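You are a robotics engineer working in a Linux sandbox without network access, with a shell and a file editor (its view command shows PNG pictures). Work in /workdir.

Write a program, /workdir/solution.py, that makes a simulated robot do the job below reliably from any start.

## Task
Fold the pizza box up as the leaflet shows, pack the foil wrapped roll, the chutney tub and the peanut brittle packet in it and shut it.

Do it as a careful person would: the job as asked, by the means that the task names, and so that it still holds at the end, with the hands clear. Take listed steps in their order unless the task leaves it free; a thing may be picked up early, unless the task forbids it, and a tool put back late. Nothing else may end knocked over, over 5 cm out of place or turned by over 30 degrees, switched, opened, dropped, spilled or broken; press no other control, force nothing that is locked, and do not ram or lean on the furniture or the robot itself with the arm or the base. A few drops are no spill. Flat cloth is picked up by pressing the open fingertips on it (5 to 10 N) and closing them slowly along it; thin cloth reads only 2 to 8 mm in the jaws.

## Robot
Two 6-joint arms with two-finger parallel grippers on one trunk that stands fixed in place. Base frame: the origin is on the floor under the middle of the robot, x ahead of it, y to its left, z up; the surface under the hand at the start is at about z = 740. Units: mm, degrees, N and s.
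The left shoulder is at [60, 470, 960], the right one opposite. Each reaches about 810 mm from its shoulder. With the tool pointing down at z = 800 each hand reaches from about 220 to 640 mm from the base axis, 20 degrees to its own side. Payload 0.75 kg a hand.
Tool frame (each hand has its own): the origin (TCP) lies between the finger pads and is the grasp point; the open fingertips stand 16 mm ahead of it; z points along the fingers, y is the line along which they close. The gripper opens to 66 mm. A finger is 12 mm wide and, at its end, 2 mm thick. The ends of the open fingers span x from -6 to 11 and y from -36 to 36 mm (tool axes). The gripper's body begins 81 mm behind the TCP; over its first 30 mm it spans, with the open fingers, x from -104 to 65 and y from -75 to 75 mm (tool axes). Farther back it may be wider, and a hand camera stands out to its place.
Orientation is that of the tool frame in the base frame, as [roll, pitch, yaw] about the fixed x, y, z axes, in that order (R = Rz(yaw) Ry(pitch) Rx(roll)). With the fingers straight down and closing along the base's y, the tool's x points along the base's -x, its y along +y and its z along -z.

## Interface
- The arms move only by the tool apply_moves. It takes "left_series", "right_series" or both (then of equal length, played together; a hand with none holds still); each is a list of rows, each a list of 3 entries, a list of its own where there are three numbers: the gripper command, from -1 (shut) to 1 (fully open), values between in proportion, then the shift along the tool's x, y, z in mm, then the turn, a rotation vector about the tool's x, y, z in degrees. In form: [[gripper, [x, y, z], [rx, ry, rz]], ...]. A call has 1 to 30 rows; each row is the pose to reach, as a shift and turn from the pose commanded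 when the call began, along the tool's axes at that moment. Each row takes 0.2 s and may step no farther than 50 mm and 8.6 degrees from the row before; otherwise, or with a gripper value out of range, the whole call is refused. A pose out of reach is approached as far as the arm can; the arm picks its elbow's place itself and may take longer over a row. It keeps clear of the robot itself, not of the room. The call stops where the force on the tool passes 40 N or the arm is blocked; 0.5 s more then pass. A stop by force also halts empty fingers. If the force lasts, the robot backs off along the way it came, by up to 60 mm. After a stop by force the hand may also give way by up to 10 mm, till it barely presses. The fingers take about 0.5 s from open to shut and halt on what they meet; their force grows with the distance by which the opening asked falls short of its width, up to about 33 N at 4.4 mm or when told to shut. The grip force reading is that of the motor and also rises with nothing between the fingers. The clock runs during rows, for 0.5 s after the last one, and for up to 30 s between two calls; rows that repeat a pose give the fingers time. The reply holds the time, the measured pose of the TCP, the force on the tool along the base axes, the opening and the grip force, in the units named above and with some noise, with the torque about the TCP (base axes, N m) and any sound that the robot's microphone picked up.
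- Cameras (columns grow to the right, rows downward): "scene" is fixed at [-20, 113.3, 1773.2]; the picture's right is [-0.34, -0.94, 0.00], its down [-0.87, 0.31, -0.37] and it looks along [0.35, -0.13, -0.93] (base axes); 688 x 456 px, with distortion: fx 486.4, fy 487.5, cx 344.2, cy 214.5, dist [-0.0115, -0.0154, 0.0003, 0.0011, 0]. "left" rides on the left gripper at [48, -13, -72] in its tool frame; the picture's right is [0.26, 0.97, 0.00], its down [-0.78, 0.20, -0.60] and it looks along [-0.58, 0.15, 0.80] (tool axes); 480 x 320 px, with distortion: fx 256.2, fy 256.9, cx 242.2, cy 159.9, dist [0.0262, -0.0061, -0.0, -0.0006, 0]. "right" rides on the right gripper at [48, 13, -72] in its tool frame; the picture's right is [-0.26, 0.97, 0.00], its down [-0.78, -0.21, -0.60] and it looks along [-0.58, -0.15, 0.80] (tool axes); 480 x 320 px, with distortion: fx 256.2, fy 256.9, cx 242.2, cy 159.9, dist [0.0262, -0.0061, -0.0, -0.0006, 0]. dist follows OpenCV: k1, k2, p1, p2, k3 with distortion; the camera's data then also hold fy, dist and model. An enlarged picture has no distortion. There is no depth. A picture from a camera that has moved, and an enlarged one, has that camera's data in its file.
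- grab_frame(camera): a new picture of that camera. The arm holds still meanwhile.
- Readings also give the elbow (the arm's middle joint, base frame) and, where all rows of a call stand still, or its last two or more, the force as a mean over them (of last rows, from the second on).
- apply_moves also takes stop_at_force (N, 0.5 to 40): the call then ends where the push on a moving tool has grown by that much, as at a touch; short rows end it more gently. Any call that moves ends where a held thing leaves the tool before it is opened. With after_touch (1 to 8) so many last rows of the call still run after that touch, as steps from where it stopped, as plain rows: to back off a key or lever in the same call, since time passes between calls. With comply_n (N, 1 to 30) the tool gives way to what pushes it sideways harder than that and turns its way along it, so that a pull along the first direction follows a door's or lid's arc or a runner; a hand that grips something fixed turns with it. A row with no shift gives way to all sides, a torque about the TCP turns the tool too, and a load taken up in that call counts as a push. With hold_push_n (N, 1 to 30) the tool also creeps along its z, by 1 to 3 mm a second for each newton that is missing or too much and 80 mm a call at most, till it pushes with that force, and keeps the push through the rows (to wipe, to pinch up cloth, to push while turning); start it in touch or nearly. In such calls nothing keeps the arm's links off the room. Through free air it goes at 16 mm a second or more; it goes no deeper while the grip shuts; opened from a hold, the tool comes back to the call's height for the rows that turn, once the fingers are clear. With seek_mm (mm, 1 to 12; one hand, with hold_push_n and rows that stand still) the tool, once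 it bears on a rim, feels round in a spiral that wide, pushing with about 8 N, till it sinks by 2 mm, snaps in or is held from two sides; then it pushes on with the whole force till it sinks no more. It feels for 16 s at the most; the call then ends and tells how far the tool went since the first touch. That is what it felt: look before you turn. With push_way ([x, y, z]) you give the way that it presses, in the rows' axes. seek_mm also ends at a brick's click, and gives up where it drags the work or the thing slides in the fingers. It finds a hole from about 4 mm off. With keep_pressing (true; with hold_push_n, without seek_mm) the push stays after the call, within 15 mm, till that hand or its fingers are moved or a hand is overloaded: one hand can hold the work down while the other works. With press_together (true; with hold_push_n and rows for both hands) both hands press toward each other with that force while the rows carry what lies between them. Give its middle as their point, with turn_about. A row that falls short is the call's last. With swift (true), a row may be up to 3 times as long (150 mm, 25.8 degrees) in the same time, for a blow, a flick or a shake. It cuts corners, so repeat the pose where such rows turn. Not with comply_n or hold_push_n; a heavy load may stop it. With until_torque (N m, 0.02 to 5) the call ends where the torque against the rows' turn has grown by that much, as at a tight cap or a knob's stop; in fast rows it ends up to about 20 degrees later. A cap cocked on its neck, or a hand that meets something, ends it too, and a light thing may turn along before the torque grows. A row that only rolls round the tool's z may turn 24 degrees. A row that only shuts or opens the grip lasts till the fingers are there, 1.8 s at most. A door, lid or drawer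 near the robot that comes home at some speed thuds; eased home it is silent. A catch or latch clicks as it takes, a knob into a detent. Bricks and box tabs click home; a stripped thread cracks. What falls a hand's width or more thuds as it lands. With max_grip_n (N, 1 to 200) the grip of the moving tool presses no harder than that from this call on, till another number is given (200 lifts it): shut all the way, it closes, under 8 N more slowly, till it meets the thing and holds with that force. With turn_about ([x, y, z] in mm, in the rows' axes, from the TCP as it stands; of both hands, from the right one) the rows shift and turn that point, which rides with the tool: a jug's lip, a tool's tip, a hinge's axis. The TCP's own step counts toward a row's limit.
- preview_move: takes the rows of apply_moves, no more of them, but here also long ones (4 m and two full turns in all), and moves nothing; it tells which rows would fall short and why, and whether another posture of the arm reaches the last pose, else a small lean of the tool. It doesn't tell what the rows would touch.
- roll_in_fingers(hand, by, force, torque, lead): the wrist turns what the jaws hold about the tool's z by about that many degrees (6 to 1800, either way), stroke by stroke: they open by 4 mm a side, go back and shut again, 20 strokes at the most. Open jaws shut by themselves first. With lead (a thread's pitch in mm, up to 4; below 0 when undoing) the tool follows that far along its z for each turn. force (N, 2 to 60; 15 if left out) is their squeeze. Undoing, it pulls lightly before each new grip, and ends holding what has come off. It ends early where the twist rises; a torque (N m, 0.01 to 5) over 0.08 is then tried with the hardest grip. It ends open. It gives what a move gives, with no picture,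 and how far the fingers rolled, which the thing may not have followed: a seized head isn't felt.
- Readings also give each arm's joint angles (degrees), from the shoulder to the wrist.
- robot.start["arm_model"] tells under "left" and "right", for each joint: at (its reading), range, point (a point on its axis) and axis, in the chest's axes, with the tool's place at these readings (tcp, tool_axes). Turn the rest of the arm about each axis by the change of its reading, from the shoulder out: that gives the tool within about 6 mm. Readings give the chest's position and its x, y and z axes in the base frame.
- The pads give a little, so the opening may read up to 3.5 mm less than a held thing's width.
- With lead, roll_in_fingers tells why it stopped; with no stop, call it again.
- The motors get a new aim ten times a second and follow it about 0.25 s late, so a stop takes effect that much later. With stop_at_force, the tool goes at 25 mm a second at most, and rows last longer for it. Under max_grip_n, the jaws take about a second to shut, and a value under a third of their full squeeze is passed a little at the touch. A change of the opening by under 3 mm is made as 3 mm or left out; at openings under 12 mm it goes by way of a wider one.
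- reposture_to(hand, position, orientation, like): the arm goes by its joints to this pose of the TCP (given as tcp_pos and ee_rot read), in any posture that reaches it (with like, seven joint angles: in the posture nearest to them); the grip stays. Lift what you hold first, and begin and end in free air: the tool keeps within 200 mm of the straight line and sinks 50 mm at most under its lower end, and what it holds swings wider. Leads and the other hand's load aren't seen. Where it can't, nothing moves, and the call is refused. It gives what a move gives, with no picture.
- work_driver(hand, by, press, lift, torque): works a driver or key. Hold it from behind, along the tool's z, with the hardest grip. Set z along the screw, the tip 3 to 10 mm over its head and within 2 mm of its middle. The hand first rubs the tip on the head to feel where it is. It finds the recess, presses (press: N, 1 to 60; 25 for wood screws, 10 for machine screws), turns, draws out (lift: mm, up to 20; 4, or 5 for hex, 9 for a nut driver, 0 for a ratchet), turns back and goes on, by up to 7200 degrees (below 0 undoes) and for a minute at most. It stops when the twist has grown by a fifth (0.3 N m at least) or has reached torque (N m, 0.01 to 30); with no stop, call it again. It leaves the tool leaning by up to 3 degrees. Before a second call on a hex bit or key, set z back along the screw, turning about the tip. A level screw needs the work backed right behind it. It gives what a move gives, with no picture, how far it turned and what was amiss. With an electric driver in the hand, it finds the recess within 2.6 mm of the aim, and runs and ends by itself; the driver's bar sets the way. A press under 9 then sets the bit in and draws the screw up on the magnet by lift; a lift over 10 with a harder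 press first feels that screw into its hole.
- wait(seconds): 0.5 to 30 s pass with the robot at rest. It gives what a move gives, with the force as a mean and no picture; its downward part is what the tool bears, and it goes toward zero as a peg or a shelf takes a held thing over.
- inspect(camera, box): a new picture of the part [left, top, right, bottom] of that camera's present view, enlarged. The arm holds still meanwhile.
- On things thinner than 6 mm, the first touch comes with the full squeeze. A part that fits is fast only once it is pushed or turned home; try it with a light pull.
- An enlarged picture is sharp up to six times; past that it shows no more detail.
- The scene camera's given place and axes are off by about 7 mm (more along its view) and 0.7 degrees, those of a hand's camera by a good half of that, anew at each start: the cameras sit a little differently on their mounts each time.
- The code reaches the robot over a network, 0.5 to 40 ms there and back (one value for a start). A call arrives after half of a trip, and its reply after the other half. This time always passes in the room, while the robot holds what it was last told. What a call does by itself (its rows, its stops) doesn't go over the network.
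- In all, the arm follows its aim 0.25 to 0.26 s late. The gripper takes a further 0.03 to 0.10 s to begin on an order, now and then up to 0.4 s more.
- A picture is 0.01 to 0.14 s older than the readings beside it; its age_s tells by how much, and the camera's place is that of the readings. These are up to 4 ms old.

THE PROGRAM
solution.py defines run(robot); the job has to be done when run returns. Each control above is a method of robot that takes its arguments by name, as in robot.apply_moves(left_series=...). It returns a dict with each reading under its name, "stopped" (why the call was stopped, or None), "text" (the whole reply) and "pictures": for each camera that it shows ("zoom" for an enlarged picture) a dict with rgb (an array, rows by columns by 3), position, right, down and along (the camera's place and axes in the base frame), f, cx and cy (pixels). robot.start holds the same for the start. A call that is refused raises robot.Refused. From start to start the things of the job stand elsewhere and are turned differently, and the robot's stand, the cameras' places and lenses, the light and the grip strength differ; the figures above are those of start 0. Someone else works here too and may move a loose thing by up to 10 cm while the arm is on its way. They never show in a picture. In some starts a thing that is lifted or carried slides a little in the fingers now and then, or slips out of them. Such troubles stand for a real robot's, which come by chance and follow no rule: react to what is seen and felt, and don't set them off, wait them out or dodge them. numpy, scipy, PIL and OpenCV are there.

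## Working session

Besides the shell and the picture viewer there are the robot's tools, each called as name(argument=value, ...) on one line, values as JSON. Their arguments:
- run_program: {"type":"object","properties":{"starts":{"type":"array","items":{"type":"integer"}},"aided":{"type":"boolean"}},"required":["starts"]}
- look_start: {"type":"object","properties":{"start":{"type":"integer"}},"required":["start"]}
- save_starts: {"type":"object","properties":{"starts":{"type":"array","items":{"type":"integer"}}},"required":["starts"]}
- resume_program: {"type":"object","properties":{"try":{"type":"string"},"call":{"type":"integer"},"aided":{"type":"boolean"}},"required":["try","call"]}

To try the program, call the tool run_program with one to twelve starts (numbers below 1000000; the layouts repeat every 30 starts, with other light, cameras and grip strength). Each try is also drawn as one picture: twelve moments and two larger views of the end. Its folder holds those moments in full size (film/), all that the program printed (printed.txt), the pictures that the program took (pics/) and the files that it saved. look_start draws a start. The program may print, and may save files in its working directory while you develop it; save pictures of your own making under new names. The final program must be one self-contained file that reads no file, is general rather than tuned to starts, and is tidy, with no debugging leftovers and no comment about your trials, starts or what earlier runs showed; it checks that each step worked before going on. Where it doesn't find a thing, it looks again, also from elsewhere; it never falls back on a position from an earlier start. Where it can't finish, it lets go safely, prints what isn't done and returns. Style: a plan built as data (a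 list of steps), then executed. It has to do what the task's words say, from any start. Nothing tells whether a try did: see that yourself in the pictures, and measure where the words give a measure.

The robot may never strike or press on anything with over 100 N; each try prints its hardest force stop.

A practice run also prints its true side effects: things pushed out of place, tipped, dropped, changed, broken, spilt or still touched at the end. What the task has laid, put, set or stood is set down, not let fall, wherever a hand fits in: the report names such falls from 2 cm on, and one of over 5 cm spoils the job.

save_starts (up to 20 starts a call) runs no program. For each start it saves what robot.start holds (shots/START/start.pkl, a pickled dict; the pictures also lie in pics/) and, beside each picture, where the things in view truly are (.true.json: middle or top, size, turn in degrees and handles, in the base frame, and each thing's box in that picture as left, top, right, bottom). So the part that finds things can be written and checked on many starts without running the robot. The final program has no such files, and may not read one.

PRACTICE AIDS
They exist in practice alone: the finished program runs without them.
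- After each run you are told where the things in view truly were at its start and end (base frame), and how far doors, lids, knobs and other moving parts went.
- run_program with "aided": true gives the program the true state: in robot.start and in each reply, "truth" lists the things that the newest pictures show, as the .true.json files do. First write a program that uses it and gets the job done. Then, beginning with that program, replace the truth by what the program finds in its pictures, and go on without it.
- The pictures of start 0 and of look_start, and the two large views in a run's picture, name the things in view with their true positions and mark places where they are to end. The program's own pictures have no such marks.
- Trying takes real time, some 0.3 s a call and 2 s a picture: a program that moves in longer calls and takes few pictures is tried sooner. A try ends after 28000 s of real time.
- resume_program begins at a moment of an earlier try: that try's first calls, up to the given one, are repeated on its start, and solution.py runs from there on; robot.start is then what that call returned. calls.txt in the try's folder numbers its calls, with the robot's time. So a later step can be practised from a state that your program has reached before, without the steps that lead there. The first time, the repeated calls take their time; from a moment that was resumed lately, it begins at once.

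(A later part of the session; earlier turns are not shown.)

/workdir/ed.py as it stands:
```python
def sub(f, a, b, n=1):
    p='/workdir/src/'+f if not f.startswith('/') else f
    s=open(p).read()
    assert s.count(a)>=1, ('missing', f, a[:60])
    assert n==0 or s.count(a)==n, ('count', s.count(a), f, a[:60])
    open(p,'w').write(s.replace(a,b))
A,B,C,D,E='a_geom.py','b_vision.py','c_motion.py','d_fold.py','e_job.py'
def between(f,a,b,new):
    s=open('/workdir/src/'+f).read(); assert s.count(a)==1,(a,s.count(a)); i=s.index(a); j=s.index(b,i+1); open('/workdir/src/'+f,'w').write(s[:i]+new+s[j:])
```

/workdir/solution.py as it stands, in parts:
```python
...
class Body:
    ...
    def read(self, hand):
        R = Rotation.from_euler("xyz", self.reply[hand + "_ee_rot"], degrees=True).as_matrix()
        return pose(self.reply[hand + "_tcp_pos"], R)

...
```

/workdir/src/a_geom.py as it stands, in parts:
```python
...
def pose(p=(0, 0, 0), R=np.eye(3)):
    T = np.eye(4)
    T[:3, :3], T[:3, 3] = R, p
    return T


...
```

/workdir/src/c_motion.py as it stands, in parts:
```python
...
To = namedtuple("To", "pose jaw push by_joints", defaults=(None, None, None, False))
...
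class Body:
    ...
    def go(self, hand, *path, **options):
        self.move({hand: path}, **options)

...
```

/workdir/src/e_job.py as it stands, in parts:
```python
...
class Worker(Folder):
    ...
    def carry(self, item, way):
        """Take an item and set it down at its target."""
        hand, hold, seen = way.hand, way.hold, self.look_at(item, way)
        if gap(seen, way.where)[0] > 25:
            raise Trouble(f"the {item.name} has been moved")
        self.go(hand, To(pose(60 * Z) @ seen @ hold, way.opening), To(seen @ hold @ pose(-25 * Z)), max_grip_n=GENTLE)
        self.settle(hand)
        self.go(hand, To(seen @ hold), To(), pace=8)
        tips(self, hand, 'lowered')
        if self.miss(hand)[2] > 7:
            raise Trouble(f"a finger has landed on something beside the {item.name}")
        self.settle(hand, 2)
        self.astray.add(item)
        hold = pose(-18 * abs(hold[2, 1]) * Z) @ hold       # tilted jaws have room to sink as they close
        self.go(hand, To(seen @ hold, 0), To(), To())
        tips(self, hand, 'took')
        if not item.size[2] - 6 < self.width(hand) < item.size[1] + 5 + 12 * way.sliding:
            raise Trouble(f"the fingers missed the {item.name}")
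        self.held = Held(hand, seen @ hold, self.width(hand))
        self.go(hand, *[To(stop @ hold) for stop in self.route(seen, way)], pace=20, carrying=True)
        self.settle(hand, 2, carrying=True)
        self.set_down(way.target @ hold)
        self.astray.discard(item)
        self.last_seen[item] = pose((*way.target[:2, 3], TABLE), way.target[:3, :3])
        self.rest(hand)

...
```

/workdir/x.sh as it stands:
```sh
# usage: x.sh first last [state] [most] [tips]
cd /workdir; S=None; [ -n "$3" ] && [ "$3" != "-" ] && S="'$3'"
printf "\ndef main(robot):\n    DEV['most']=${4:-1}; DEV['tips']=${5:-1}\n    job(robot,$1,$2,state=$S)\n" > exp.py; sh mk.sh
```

```bash
cd /workdir && sed -n 330,800p src/e_job.py
```

```text
        way = way_aside()
        if not way and self.from_shoulder(where[:3, 3]) > HANDY:
            way = self.way_to_pull(item, where)
        way = way or way_aside(*[self.glance(vec(x, y, TABLE)) for x, y in SEARCH[1:4]])
        if not way:
            raise Trouble(f"there is no way to put the {item.name} aside")
        self.carry(item, way)

    def clear_away(self, item):
        """See to it that an item lies outside the working place and within easy reach."""
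        for last in (False, True):
            where, others = self.locate(item)
            aside = np.any(footprint(item, where).min(0)[:2] + 6 * last > PARKED)
            if aside and self.from_shoulder(where[:3, 3]) < HANDY:
                return True
            if not last:
                self.park(item, where, others)
        return False

    def is_packed(self, item, where):
        inside = apply(inv(self.belief.box), footprint(item, where, *[-8 * (item is TUB)] * 2))
        return np.all(inside[:, :2] > (-72, -78)) and np.all(inside[:, :2] < (72, 75))

    def pack(self, item):
        """Put an item in its space. One that is perched on something, or lies awkwardly, is first put aside."""
        self.place_box("lid")
        where, others = self.locate(item)
        if item in self.astray:
            where = self.perch(item, where)
        x, y, turn = SPACES[item]
        spaces = turned(self.belief.box @ pose((x, y, CARD)), (turn, turn + 180))
        way = where[2, 3] < TABLE + 1 and self.way_to_carry(item, where, others, spaces, 15)
        if not way:
            self.park(item, where, others)
            return False
        self.carry(item, way)
        self.look()
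        if not self.is_packed(item, self.search(item)):
            self.astray.add(item)
        return item not in self.astray

    # ------------------------------------------------------------ the box

    def place_box(self, work):
        """Bring the box to where the hands have room for the work: between the robot's plate and the leaflet."""
        station, across, along = BERTHS[work]
        (least, x, most), (low, y, high) = np.array([across, along]) + self.leeway[:2, None]
        if work.startswith("far"):
            most = min(most, self.leaflet_foot(y + FOLDS[work].station - 110, y + FOLDS[work].station + 30) - 160)
        target = pose((min(x, most - 7), y, TABLE))
        for _ in range(5):
            B, turn = self.belief.box, abs(np.degrees(self.belief.x[Belief.BOX][5]))
            if least <= apply(B, station * Y)[0] <= most and low <= B[1, 3] <= high and turn < 5:
                return True
            if self.locked:
                self.slide_by_front("left", target)
            else:
                self.drag("right", blend(B, target, min(1, 45 / max(1, turn))))
            self.rest(*HANDS)
            self.look(shift=30)
        raise Trouble("the box does not slide into place")

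    def move_on(self):
        """Slide the box to where the left hand reaches its lid."""
        return all(self.clear_away(item) for item in ITEMS) and self.place_box("near wing")

    def start_edge(self, name):
        edge = EDGES[name]
        for pinch in edge.pinches:
            if self.angle(name) >= edge.enough:
                break
            self.place_box(name)
            self.foresee({name: (self.angle(name) + 8, 10)})
            self.lift_edge(name, pinch)
            self.look((edge.hand, self.crease_y(name)))
        return self.angle(name) >= edge.enough

    def crease_y(self, name):
        return PANELS[name][1][1] * 1.08 or EDGES[name].station

    def fold_up(self, name):
        if not self.start_edge(name):
            return False
        fold = FOLDS[name]
        self.place_box(name)
        self.pin("left", *fold.pin)
        self.look(shift=3)
        self.foresee(*[{name: angle} for angle in (fold.rest, self.angle(name), 35, 60)])
        self.press_over("right", name)
        self.rest("right")
        self.unpin("left")
        self.rest("left")
        self.look(("right", self.crease_y(name)))
        return self.angle(name) > fold.rest - 7

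    def fold_ears(self, end):
        hand, (spot, lean) = ("left", ((0, -28), 20)) if end == "front" else ("right", ((0, 45), 45))
        ears = {s: f"{SIDES[s]} {end} ear" for s in SIDES}
        self.place_box("ears")
        self.pin(OTHER[hand], spot, lean)
        self.look(shift=3)
        sides = {name + " side": (self.angle(name + " side"), 3) for name in SIDES.values()}
        self.foresee(*[{ears[1]: (far, 4), ears[-1]: (near, 4), **sides}
                       for far, near in product((85, 5, 45), repeat=2)])
        for s, ear in ears.items():
            if self.angle(ear) < 70:
                self.fold_ear(hand, s)
        self.rest(hand)
        self.unpin(OTHER[hand])
        self.rest(OTHER[hand])
        self.look((hand, SIDE[hand] * 105))
        return min(self.angle(ear) for ear in ears.values()) > 70

    def bend_front(self):
        """Give the creases of the front wall and its inner wall a lasting bend."""
        self.place_box("front")
        if self.angle("front") < 5:
            self.pin("right", (0, -28), 20)
            self.look(shift=3)
            inner = self.angle("inner")
            self.foresee(dict(front=20, inner=max(inner, 20)), dict(front=(1, 2), inner=inner),
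                         dict(front=35, inner=inner))
            self.loosen_front("left")
            self.rest("left")
            self.unpin("right")
            self.rest("right")
            self.look()
        if self.angle("front") >= 5 and self.angle("inner") < 70:
            self.foresee(*[dict(front=8, top=(2, 2), inner=inner) for inner in (83, 55, self.angle("inner"))])
            self.pin("right", (0, 102), 45, 0)
            self.curl_inner("left")
            self.rest("left")
            self.unpin("right")
            self.rest("right")
            self.look(("left", 150))
        return self.angle("front") >= 5 and self.angle("inner") >= 70

    def front_up(self):
        self.place_box("front")
        self.pin("right", (0, -28), 20)
        self.look(shift=3)
        self.foresee(dict(front=49), dict(front=self.angle("front")), dict(front=28))
        self.raise_front("left")
        self.look(("left", 120), 3)
        self.unpin("right")
        self.rest("right")
        return self.angle("front") > 38

    def lock_front(self):
        if self.angle("front") < 85:
            self.heard = ""
        if not self.has_clicked():
            self.place_box("front")
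            self.look(shift=3)
            self.foresee({name: (angle, 0.5) for name, angle in TRAY.items()}, dict(front=55, top=40, inner=90),
                         dict(front=50, top=(5, 4), inner=85))
            self.hold_sides("right")
            self.roll_front("left")
            self.unpin("right")
            self.press_rim("right")
            self.rest("right")
            self.go("left", To(jaw=30), To(push=FREE), To(), self.raised("left", 0, 0, 70))
        self.look(("left", 100))
        self.locked = self.has_clicked() and self.angle("front") > 85
        return self.locked

    def back_up(self):
        self.place_box("lid")
        self.pin("left", (0, 10), 20)
        self.look(shift=3)
        if self.angle("back") < 12:
            self.foresee(dict(back=18, lid=(-1, 2)), dict(back=(0, 1), lid=(0, 1)))
            self.lift_lid("right")
            self.rest("right")
            self.look(shift=3)
        if self.angle("back") >= 12:
            self.foresee(dict(back=42, lid=(0, 4)), dict(back=self.angle("back")))
            self.push_lid("right", LID_UP)
            self.dwell()
            self.go("right", *[self.on_lid("right", back, 2) for back in (70, 50, 38)], pace=14)
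            self.go("right", self.on_lid("right", 38, 2, -350), self.raised("right", 0, -90, 90))
            self.rest("right")
        self.unpin("left")
        self.rest("left")
        self.look(shift=3)
        return self.angle("back") > 30

    def shut(self):
        self.place_box("lid")
        self.hold_rim("left")
        self.look(shift=3)
        ajar = dict(back=53, lid=57, flap=self.angle("flap")), {name: self.angle(name) for name in ("back", "lid")}
        self.foresee(dict(back=(90, 1), lid=(62, 4)), *ajar)
        self.push_lid("right", LID_UP + LID_DOWN)
        self.go("left", To(push=FREE), self.raised("left", 0, 0, 5), pace=8)
        self.go("left", self.raised("left", 0, 70, 10), self.raised("left", 0, 180, 140))
        self.look(shift=4)
        self.foresee(dict(back=(88, 2), lid=(92, 3), flap=(88, 1)), *ajar, dict(back=85, lid=75, flap=(90, 3)))
        self.tuck_flap()
        self.rest(*HANDS)
        self.dwell(5)
        self.look(("left", 40))
        return self.is_shut()

    def is_shut(self):
        return self.angle("back") > 83 and self.angle("back") + self.angle("lid") > 176

    def seat_tabs(self):
        """The front wall's tabs ease up in their slots as the box is handled; press them home."""
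        seated = self.seat_rim("left")
        self.rest("left")
        self.look(shift=3)
        return seated

    def finish(self):
        if not self.is_shut() and not self.shut():
            return False
        self.foresee(*[dict(back=(back, 2), lid=(lid, 3)) for back, lid in ((88, 92), (85, 75), (53, 57))])
        return self.seat_tabs() and self.is_shut()

    def put_back(self):
        hand, taken_at, _ = self.held
        self.go(hand, self.raised(hand, 0, 0, taken_at[2, 3] + 68 - self.goal(hand)[2, 3]),
                To(pose(68 * Z) @ taken_at), To(pose(10 * Z) @ taken_at), pace=16)
        self.set_down(taken_at)

    def withdraw(self):
        """After trouble: put back what is held, let go of the card and clear the hands."""
        try:
            if self.held and self.is_holding():
                self.put_back()
        finally:
            self.held = None
            for hand in HANDS[::-1]:
                if self.goal(hand)[2, 3] < TABLE + 150:
                    opened = To(jaw=min(JAW, self.width(hand) + 12), push=FREE)
                    self.go(hand, opened, To(), self.drawn_back(hand, 70), pace=14)
                self.rest(hand)


Step = namedtuple("Step", "what do arguments tries")
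PLAN = [
    Step("find the blank", Worker.find_blank, (), 3),
    Step("check the arms against the cameras", Worker.calibrate, ([(60, 0), (90, 25), (0, 10)],), 3),
    *[Step(f"put the {item.name} out of the way", Worker.clear_away, (item,), 7) for item in ITEMS],
    Step("slide the blank into place", Worker.place_box, ("inner",), 6),
    Step("check the arms at the working place", Worker.calibrate, ([(90, 35), (140, 10), (0, 25)],), 3),
    Step("loosen the inner wall", Worker.start_edge, ("inner",), 3),
    Step("fold the near side up", Worker.fold_up, ("near side",), 4),
    Step("fold the far side up", Worker.fold_up, ("far side",), 4),
    Step("turn the back ears in", Worker.fold_ears, ("back",), 3),
    Step("turn the front ears in", Worker.fold_ears, ("front",), 3),
    Step("bend the creases of the front wall", Worker.bend_front, (), 4),
    Step("fold the front wall up", Worker.front_up, (), 3),
    Step("fold the inner wall down into its slots", Worker.lock_front, (), 4),
    Step("slide the box on", Worker.move_on, (), 5),
    Step("press the tabs home", Worker.seat_tabs, (), 3),
    Step("fold the near wing in", Worker.fold_up, ("near wing",), 4),
    Step("fold the far wing in", Worker.fold_up, ("far wing",), 4),
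    Step("fold the flap in", Worker.fold_up, ("flap",), 4),
    Step("press the tabs home again", Worker.seat_tabs, (), 3),
    Step("fold the back wall up", Worker.back_up, (), 3),
    *[Step(f"pack the {item.name}", Worker.pack, (item,), 6) for item in ITEMS],
    Step("shut the lid", Worker.shut, (), 4),
    Step("press the shut box's tabs home", Worker.finish, (), 3),
]


def attempt(worker, step):
    """Make a step's attempts; gives None if one worked, else what went wrong last."""
    worker.leeway, mishaps = np.zeros(3), (Trouble, worker.robot.Refused)
    for _ in range(step.tries):
        begin(worker, step)
        try:
            if step.do(worker, *step.arguments):
                return None
            trouble = "it did not come out right"
        except mishaps as error:
            trouble = str(error)
            troubled(worker, error)
            if isinstance(error, OutOfReach):
                worker.leeway += 10 * error.remedy
            try:
                worker.withdraw()
                worker.look(shift=30)
            except mishaps as error:
                trouble += f"; then {error}"
                troubled(worker, error)
    return trouble


def run(robot):
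    worker = Worker(robot)
    for i, step in enumerate(PLAN):
        trouble = attempt(worker, step)
        if trouble:
            print(f"Could not {step.what}: {trouble}.")
            print("Not done:", "; ".join(left.what for left in PLAN[i:]))
            return
    print("The box is folded, packed and shut.")
```

```bash
cd /workdir && cat > tmp/e1.py <<'EOF'
from ed import *
sub(E, '''        hold = pose(-18 * abs(hold[2, 1]) * Z) @ hold       # tilted jaws have room to sink as they close
        self.go(hand, To(seen @ hold, 0), To(), To())
''', '''        sink = 18 * abs(hold[2, 1])
        if sink > 1:        # tilted jaws have room to go lower as they narrow
            hold = pose(-sink * Z) @ hold
            self.go(hand, To(seen @ hold, item.size[1] + 8))
        self.go(hand, To(jaw=0), To(), To())
''')
EOF
PYTHONPATH=. python3 tmp/e1.py && grep -n "^ROLL\|^TUB\|^PACKET\|^ITEMS" -A1 src/b_vision.py src/a_geom.py; sh x.sh 0 2 - 9 1
```

```text
src/b_vision.py:403:ROLL = Item("foil wrapped roll", (115, 36, 24), is_pale, 22, (112, 32))
src/b_vision.py:404:TUB = Item("chutney tub", (50, 50, 24), is_green, 24, (34, 34))
src/b_vision.py:405:PACKET = Item("peanut brittle packet", (75, 40, 18), is_yellow, 9, (75, 40))
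src/b_vision.py:406:ITEMS = ROLL, TUB, PACKET
src/b_vision.py-407-
```

run_program(starts=[155,35,65,5], aided=true)

```text
start 155: the program ran to its end; ended at 73 s after 43 calls; force stops 0; side effects: none; picture: runs/127_start155/film.png
truly, at the start (base frame, mm): pizza box middle [360.0, -133.0, 741.0], turned -157.0 degrees; foil wrapped roll middle [238.0, 164.0, 752.0], turned 86.0 degrees; pizza box inside top [361.0, -135.0, 743.0], turned -157.0 degrees; chutney tub middle [522.0, 68.0, 752.0], turned 86.0 degrees; peanut brittle packet middle [430.0, 229.0, 749.0], turned -8.0 degrees; pizza box back wall middle [405.0, -237.0, 741.0], turned to -0.0 degrees (shut 90.0, open 0.0); pizza box right side middle [262.0, -176.0, 741.0], turned to -0.0 degrees (shut 90.0, open 0.0); pizza box right back ear middle [306.0, -278.0, 741.0], turned to 0.0 degrees (shut 90.0, open 0.0); pizza box left side middle [459.0, -91.0, 741.0], turned to -0.0 degrees (shut 90.0, open 0.0); pizza box left back ear middle [503.0, -194.0, 741.0], turned to 0.0 degrees (shut 90.0, open 0.0); pizza box front wall middle [316.0, -30.0, 741.0], turned to -0.0 degrees (shut 90.0, open 0.0); pizza box lid middle [447.0, -335.0, 741.0], turned to 0.0 degrees (shut 90.0, open 0.0); pizza box wall top middle [305.0, -4.0, 741.0], turned to -0.0 degrees (shut 90.0, open 0.0); pizza box right front ear middle [218.0, -72.0, 741.0], turned to -0.0 degrees (shut 90.0, open 0.0); pizza box right lid wing middle [359.0, -376.0, 741.0], turned to 0.0 degrees (shut 90.0, open 0.0); pizza box left front ear middle [414.0, 12.0, 741.0], turned to -0.0 degrees (shut 90.0, open 0.0)
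truly, at the end (base frame, mm): pizza box middle [360.0, -133.0, 741.0], turned -157.0 degrees; foil wrapped roll middle [274.0, 210.0, 752.0], turned 0.0 degrees; pizza box inside top [361.0, -135.0, 743.0], turned -157.0 degrees; chutney tub middle [522.0, 68.0, 752.0], turned 86.0 degrees; peanut brittle packet middle [430.0, 229.0, 749.0], turned -8.0 degrees; pizza box right lid wing middle [359.0, -376.0, 741.0], turned to 0.0 degrees (shut 90.0, open 0.0); pizza box lid flap middle [487.0, -429.0, 741.0], turned to 0.0 degrees (shut 90.0, open 0.0); pizza box right back ear middle [306.0, -278.0, 741.0], turned to 0.0 degrees (shut 90.0, open 0.0); pizza box lid middle [447.0, -335.0, 741.0], turned to 0.0 degrees (shut 90.0, open 0.0); pizza box back wall middle [405.0, -237.0, 741.0], turned to -0.0 degrees (shut 90.0, open 0.0)
truly, parts that move: pizza box back wall turns from 90 (shut) to 0 (open) degrees: -0 at the start, -0 to -0 on the way, -0 at the end; pizza box right side turns from 90 (shut) to 0 (open) degrees: -0 at the start, -0 to -0 on the way, -0 at the end; pizza box right back ear turns from 90 (shut) to 0 (open) degrees: 0 at the start, 0 to 0 on the way, 0 at the end; pizza box left side turns from 90 (shut) to 0 (open) degrees: -0 at the start, -0 to -0 on the way, -0 at the end; pizza box left back ear turns from 90 (shut) to 0 (open) degrees: 0 at the start, 0 to 0 on the way, 0 at the end; pizza box front wall turns from 90 (shut) to 0 (open) degrees: -0 at the start, -0 to -0 on the way, -0 at the end; pizza box lid turns from 90 (shut) to 0 (open) degrees: 0 at the start, 0 to 0 on the way, 0 at the end; pizza box wall top turns from 90 (shut) to 0 (open) degrees: -0 at the start, -0 to -0 on the way, -0 at the end

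start 35: the program ran to its end; ended at 72 s after 41 calls; force stops 0; side effects: none; picture: runs/127_start35/film.png
truly, at the start (base frame, mm): pizza box middle [360.0, -133.0, 741.0], turned -157.0 degrees; foil wrapped roll middle [238.0, 164.0, 752.0], turned 86.0 degrees; pizza box inside top [361.0, -135.0, 743.0], turned -157.0 degrees; chutney tub middle [522.0, 68.0, 752.0], turned 86.0 degrees; peanut brittle packet middle [430.0, 229.0, 749.0], turned -8.0 degrees; pizza box right side middle [262.0, -176.0, 741.0], turned to -0.0 degrees (shut 90.0, open 0.0); pizza box front wall middle [316.0, -30.0, 741.0], turned to -0.0 degrees (shut 90.0, open 0.0); pizza box back wall middle [405.0, -237.0, 741.0], turned to -0.0 degrees (shut 90.0, open 0.0); pizza box right front ear middle [218.0, -72.0, 741.0], turned to -0.0 degrees (shut 90.0, open 0.0); pizza box right back ear middle [306.0, -278.0, 741.0], turned to 0.0 degrees (shut 90.0, open 0.0); pizza box wall top middle [305.0, -4.0, 741.0], turned to -0.0 degrees (shut 90.0, open 0.0); pizza box left side middle [459.0, -91.0, 741.0], turned to -0.0 degrees (shut 90.0, open 0.0); pizza box inner wall middle [293.0, 22.0, 741.0], turned to -0.0 degrees (shut 90.0, open 0.0); pizza box left front ear middle [414.0, 12.0, 741.0], turned to -0.0 degrees (shut 90.0, open 0.0); pizza box left back ear middle [503.0, -194.0, 741.0], turned to 0.0 degrees (shut 90.0, open 0.0); pizza box lid middle [447.0, -335.0, 741.0], turned to 0.0 degrees (shut 90.0, open 0.0)
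truly, at the end (base frame, mm): pizza box middle [360.0, -133.0, 741.0], turned -157.0 degrees; foil wrapped roll middle [272.0, 212.0, 752.0], turned 0.0 degrees; pizza box inside top [361.0, -135.0, 743.0], turned -157.0 degrees; chutney tub middle [522.0, 68.0, 752.0], turned 86.0 degrees; peanut brittle packet middle [430.0, 229.0, 749.0], turned -8.0 degrees; pizza box right lid wing middle [359.0, -376.0, 741.0], turned to 0.0 degrees (shut 90.0, open 0.0); pizza box lid flap middle [487.0, -429.0, 741.0], turned to 0.0 degrees (shut 90.0, open 0.0); pizza box right back ear middle [306.0, -278.0, 741.0], turned to 0.0 degrees (shut 90.0, open 0.0); pizza box lid middle [447.0, -335.0, 741.0], turned to 0.0 degrees (shut 90.0, open 0.0); pizza box back wall middle [405.0, -237.0, 741.0], turned to -0.0 degrees (shut 90.0, open 0.0)
truly, parts that move: pizza box right side turns from 90 (shut) to 0 (open) degrees: -0 at the start, -0 to -0 on the way, -0 at the end; pizza box front wall turns from 90 (shut) to 0 (open) degrees: -0 at the start, -0 to -0 on the way, -0 at the end; pizza box back wall turns from 90 (shut) to 0 (open) degrees: -0 at the start, -0 to -0 on the way, -0 at the end; pizza box right front ear turns from 90 (shut) to 0 (open) degrees: -0 at the start, -0 to -0 on the way, -0 at the end; pizza box right back ear turns from 90 (shut) to 0 (open) degrees: 0 at the start, 0 to 0 on the way, 0 at the end; pizza box wall top turns from 90 (shut) to 0 (open) degrees: -0 at the start, -0 to -0 on the way, -0 at the end; pizza box left side turns from 90 (shut) to 0 (open) degrees: -0 at the start, -0 to -0 on the way, -0 at the end; pizza box inner wall turns from 90 (shut) to 0 (open) degrees: -0 at the start, -0 to -0 on the way, -0 at the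 end

start 65: the program ran to its end; ended at 73 s after 42 calls; force stops 0; side effects: none; picture: runs/127_start65/film.png
truly, at the start (base frame, mm): pizza box middle [360.0, -133.0, 741.0], turned -157.0 degrees; foil wrapped roll middle [238.0, 164.0, 752.0], turned 86.0 degrees; pizza box inside top [361.0, -135.0, 743.0], turned -157.0 degrees; chutney tub middle [522.0, 68.0, 752.0], turned 86.0 degrees; peanut brittle packet middle [430.0, 229.0, 749.0], turned -8.0 degrees; pizza box right side middle [262.0, -176.0, 741.0], turned to -0.0 degrees (shut 90.0, open 0.0); pizza box left front ear middle [414.0, 12.0, 741.0], turned to -0.0 degrees (shut 90.0, open 0.0); pizza box inner wall middle [293.0, 22.0, 741.0], turned to -0.0 degrees (shut 90.0, open 0.0); pizza box wall top middle [305.0, -4.0, 741.0], turned to -0.0 degrees (shut 90.0, open 0.0); pizza box back wall middle [405.0, -237.0, 741.0], turned to -0.0 degrees (shut 90.0, open 0.0); pizza box right back ear middle [306.0, -278.0, 741.0], turned to 0.0 degrees (shut 90.0, open 0.0); pizza box front wall middle [316.0, -30.0, 741.0], turned to -0.0 degrees (shut 90.0, open 0.0); pizza box right front ear middle [218.0, -72.0, 741.0], turned to -0.0 degrees (shut 90.0, open 0.0); pizza box left side middle [459.0, -91.0, 741.0], turned to -0.0 degrees (shut 90.0, open 0.0); pizza box left back ear middle [503.0, -194.0, 741.0], turned to 0.0 degrees (shut 90.0, open 0.0); pizza box lid middle [447.0, -335.0, 741.0], turned to 0.0 degrees (shut 90.0, open 0.0)
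truly, at the end (base frame, mm): pizza box middle [360.0, -133.0, 741.0], turned -157.0 degrees; foil wrapped roll middle [278.0, 211.0, 752.0], turned 0.0 degrees; pizza box inside top [361.0, -135.0, 743.0], turned -157.0 degrees; chutney tub middle [522.0, 68.0, 752.0], turned 86.0 degrees; peanut brittle packet middle [430.0, 229.0, 749.0], turned -8.0 degrees; pizza box right lid wing middle [359.0, -376.0, 741.0], turned to 0.0 degrees (shut 90.0, open 0.0); pizza box lid flap middle [487.0, -429.0, 741.0], turned to 0.0 degrees (shut 90.0, open 0.0); pizza box right back ear middle [306.0, -278.0, 741.0], turned to 0.0 degrees (shut 90.0, open 0.0); pizza box lid middle [447.0, -335.0, 741.0], turned to 0.0 degrees (shut 90.0, open 0.0); pizza box back wall middle [405.0, -237.0, 741.0], turned to -0.0 degrees (shut 90.0, open 0.0)
truly, parts that move: pizza box right side turns from 90 (shut) to 0 (open) degrees: -0 at the start, -0 to -0 on the way, -0 at the end; pizza box left front ear turns from 90 (shut) to 0 (open) degrees: -0 at the start, -0 to -0 on the way, -0 at the end; pizza box inner wall turns from 90 (shut) to 0 (open) degrees: -0 at the start, -0 to -0 on the way, -0 at the end; pizza box wall top turns from 90 (shut) to 0 (open) degrees: -0 at the start, -0 to -0 on the way, -0 at the end; pizza box back wall turns from 90 (shut) to 0 (open) degrees: -0 at the start, -0 to -0 on the way, -0 at the end; pizza box right back ear turns from 90 (shut) to 0 (open) degrees: 0 at the start, 0 to 0 on the way, 0 at the end; pizza box front wall turns from 90 (shut) to 0 (open) degrees: -0 at the start, -0 to -0 on the way, -0 at the end; pizza box right front ear turns from 90 (shut) to 0 (open) degrees: -0 at the start, -0 to -0 on the way, -0 at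 the end

start 5: the program ran to its end; ended at 74 s after 44 calls; force stops 0; side effects: none; picture: runs/127_start5/film.png
truly, at the start (base frame, mm): pizza box middle [360.0, -133.0, 741.0], turned -157.0 degrees; foil wrapped roll middle [238.0, 164.0, 752.0], turned 86.0 degrees; pizza box inside top [361.0, -135.0, 743.0], turned -157.0 degrees; chutney tub middle [522.0, 68.0, 752.0], turned 86.0 degrees; peanut brittle packet middle [430.0, 229.0, 749.0], turned -8.0 degrees; pizza box back wall middle [405.0, -237.0, 741.0], turned to -0.0 degrees (shut 90.0, open 0.0); pizza box left side middle [459.0, -91.0, 741.0], turned to -0.0 degrees (shut 90.0, open 0.0); pizza box left back ear middle [503.0, -194.0, 741.0], turned to 0.0 degrees (shut 90.0, open 0.0); pizza box right side middle [262.0, -176.0, 741.0], turned to -0.0 degrees (shut 90.0, open 0.0); pizza box front wall middle [316.0, -30.0, 741.0], turned to -0.0 degrees (shut 90.0, open 0.0); pizza box right back ear middle [306.0, -278.0, 741.0], turned to 0.0 degrees (shut 90.0, open 0.0); pizza box left front ear middle [414.0, 12.0, 741.0], turned to -0.0 degrees (shut 90.0, open 0.0); pizza box wall top middle [305.0, -4.0, 741.0], turned to -0.0 degrees (shut 90.0, open 0.0); pizza box right front ear middle [218.0, -72.0, 741.0], turned to -0.0 degrees (shut 90.0, open 0.0); pizza box lid middle [447.0, -335.0, 741.0], turned to 0.0 degrees (shut 90.0, open 0.0); pizza box inner wall middle [293.0, 22.0, 741.0], turned to -0.0 degrees (shut 90.0, open 0.0)
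truly, at the end (base frame, mm): pizza box middle [360.0, -133.0, 741.0], turned -157.0 degrees; foil wrapped roll middle [276.0, 210.0, 752.0], turned -1.0 degrees; pizza box inside top [361.0, -135.0, 743.0], turned -157.0 degrees; chutney tub middle [522.0, 68.0, 752.0], turned 86.0 degrees; peanut brittle packet middle [430.0, 229.0, 749.0], turned -8.0 degrees; pizza box right lid wing middle [359.0, -376.0, 741.0], turned to 0.0 degrees (shut 90.0, open 0.0); pizza box lid flap middle [487.0, -429.0, 741.0], turned to 0.0 degrees (shut 90.0, open 0.0); pizza box right back ear middle [306.0, -278.0, 741.0], turned to 0.0 degrees (shut 90.0, open 0.0); pizza box lid middle [447.0, -335.0, 741.0], turned to 0.0 degrees (shut 90.0, open 0.0); pizza box back wall middle [405.0, -237.0, 741.0], turned to -0.0 degrees (shut 90.0, open 0.0)
truly, parts that move: pizza box back wall turns from 90 (shut) to 0 (open) degrees: -0 at the start, -0 to -0 on the way, -0 at the end; pizza box left side turns from 90 (shut) to 0 (open) degrees: -0 at the start, -0 to -0 on the way, -0 at the end; pizza box left back ear turns from 90 (shut) to 0 (open) degrees: 0 at the start, 0 to 0 on the way, 0 at the end; pizza box right side turns from 90 (shut) to 0 (open) degrees: -0 at the start, -0 to -0 on the way, -0 at the end; pizza box front wall turns from 90 (shut) to 0 (open) degrees: -0 at the start, -0 to -0 on the way, -0 at the end; pizza box right back ear turns from 90 (shut) to 0 (open) degrees: 0 at the start, 0 to 0 on the way, 0 at the end; pizza box left front ear turns from 90 (shut) to 0 (open) degrees: -0 at the start, -0 to -0 on the way, -0 at the end; pizza box wall top turns from 90 (shut) to 0 (open) degrees: -0 at the start, -0 to -0 on the way, -0 at the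 end
```

```bash
cd /workdir && for s in 155 35 65 5; do echo "== $s"; grep -E "took|lowered|down|Trouble|==" runs/127_start$s/log.txt | cut -c1-200; done
```

```text
== 155
== 0.1 find the blank (call 2, 2s)
== 1.1 check the arms against the cameras (call 5, 5s)
== 2.1 put the foil wrapped roll out of the way (call 26, 44s)
34 lowered l -20,331,16 30,306,5 e 0,-1,0 w 57.3 0.1 | 360,-133,741 23 t0 
36 took l -12,329,9 19,313,1 e -1,1,-1 w 35.3 5.5 | 
38 down l 64,365,10 50,334,3 e 0,0,1 w 35.3 5.2 | 
== 35
== 0.1 find the blank (call 2, 2s)
== 1.1 check the arms against the cameras (call 5, 5s)
== 2.1 put the foil wrapped roll out of the way (call 26, 45s)
32 lowered l -20,332,17 31,306,4 e 0,-1,0 w 58.9 0.1 | 360,-133,741 23 t0 
34 took l -12,329,9 20,313,1 e -2,1,-1 w 36.3 7.6 | 
36 down l 63,367,11 49,335,3 e 0,1,1 w 35.9 6.4 | 
== 65
== 0.1 find the blank (call 2, 2s)
== 1.1 check the arms against the cameras (call 5, 5s)
== 2.1 put the foil wrapped roll out of the way (call 26, 45s)
33 lowered l -21,332,17 28,307,5 e 0,0,1 w 57.0 0.1 | 360,-133,741 23 t0 
35 took l -13,328,9 18,312,1 e -1,1,-1 w 36.0 4.1 | 
37 down l 65,365,10 52,333,3 e 1,0,1 w 35.3 5.5 | 
== 5
== 0.1 find the blank (call 2, 2s)
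== 1.1 check the arms against the cameras (call 5, 5s)
== 2.1 put the foil wrapped roll out of the way (call 26, 45s)
34 lowered l -20,331,17 29,305,6 e -1,-2,1 w 56.9 0.2 | 360,-133,741 23 t0 
37 took l -12,327,10 19,311,2 e -2,0,0 w 35.6 5.2 | 
39 down l 65,365,10 51,333,3 e 0,-1,1 w 35.3 5.6 | 
```

```bash
cd /workdir && cat final.sh && sh final.sh && python3 -c "
import ast,sys
src=open('solution.py').read(); ast.parse(src); print(len(src.splitlines()), max(map(len,src.splitlines())))" && grep -nE "tips\(|watch\(|looked\(|calibrated\(|spotted\(|begin\(|troubled\(|note\(|open\(|pickle|truth" solution.py; cp solution.py bak/final128.py; cp -r src bak/src128
```

```text
# builds the stripped, final solution.py
cd /workdir; cat src/[a-e]_*.py | grep -vE "^\s*(tips|watch|looked|calibrated|spotted|begin|troubled|note)\(" > solution.py; python3 -m py_compile solution.py; python3 -m pyflakes solution.py 2>/dev/null; wc -l solution.py
1997 solution.py
1997 120
```

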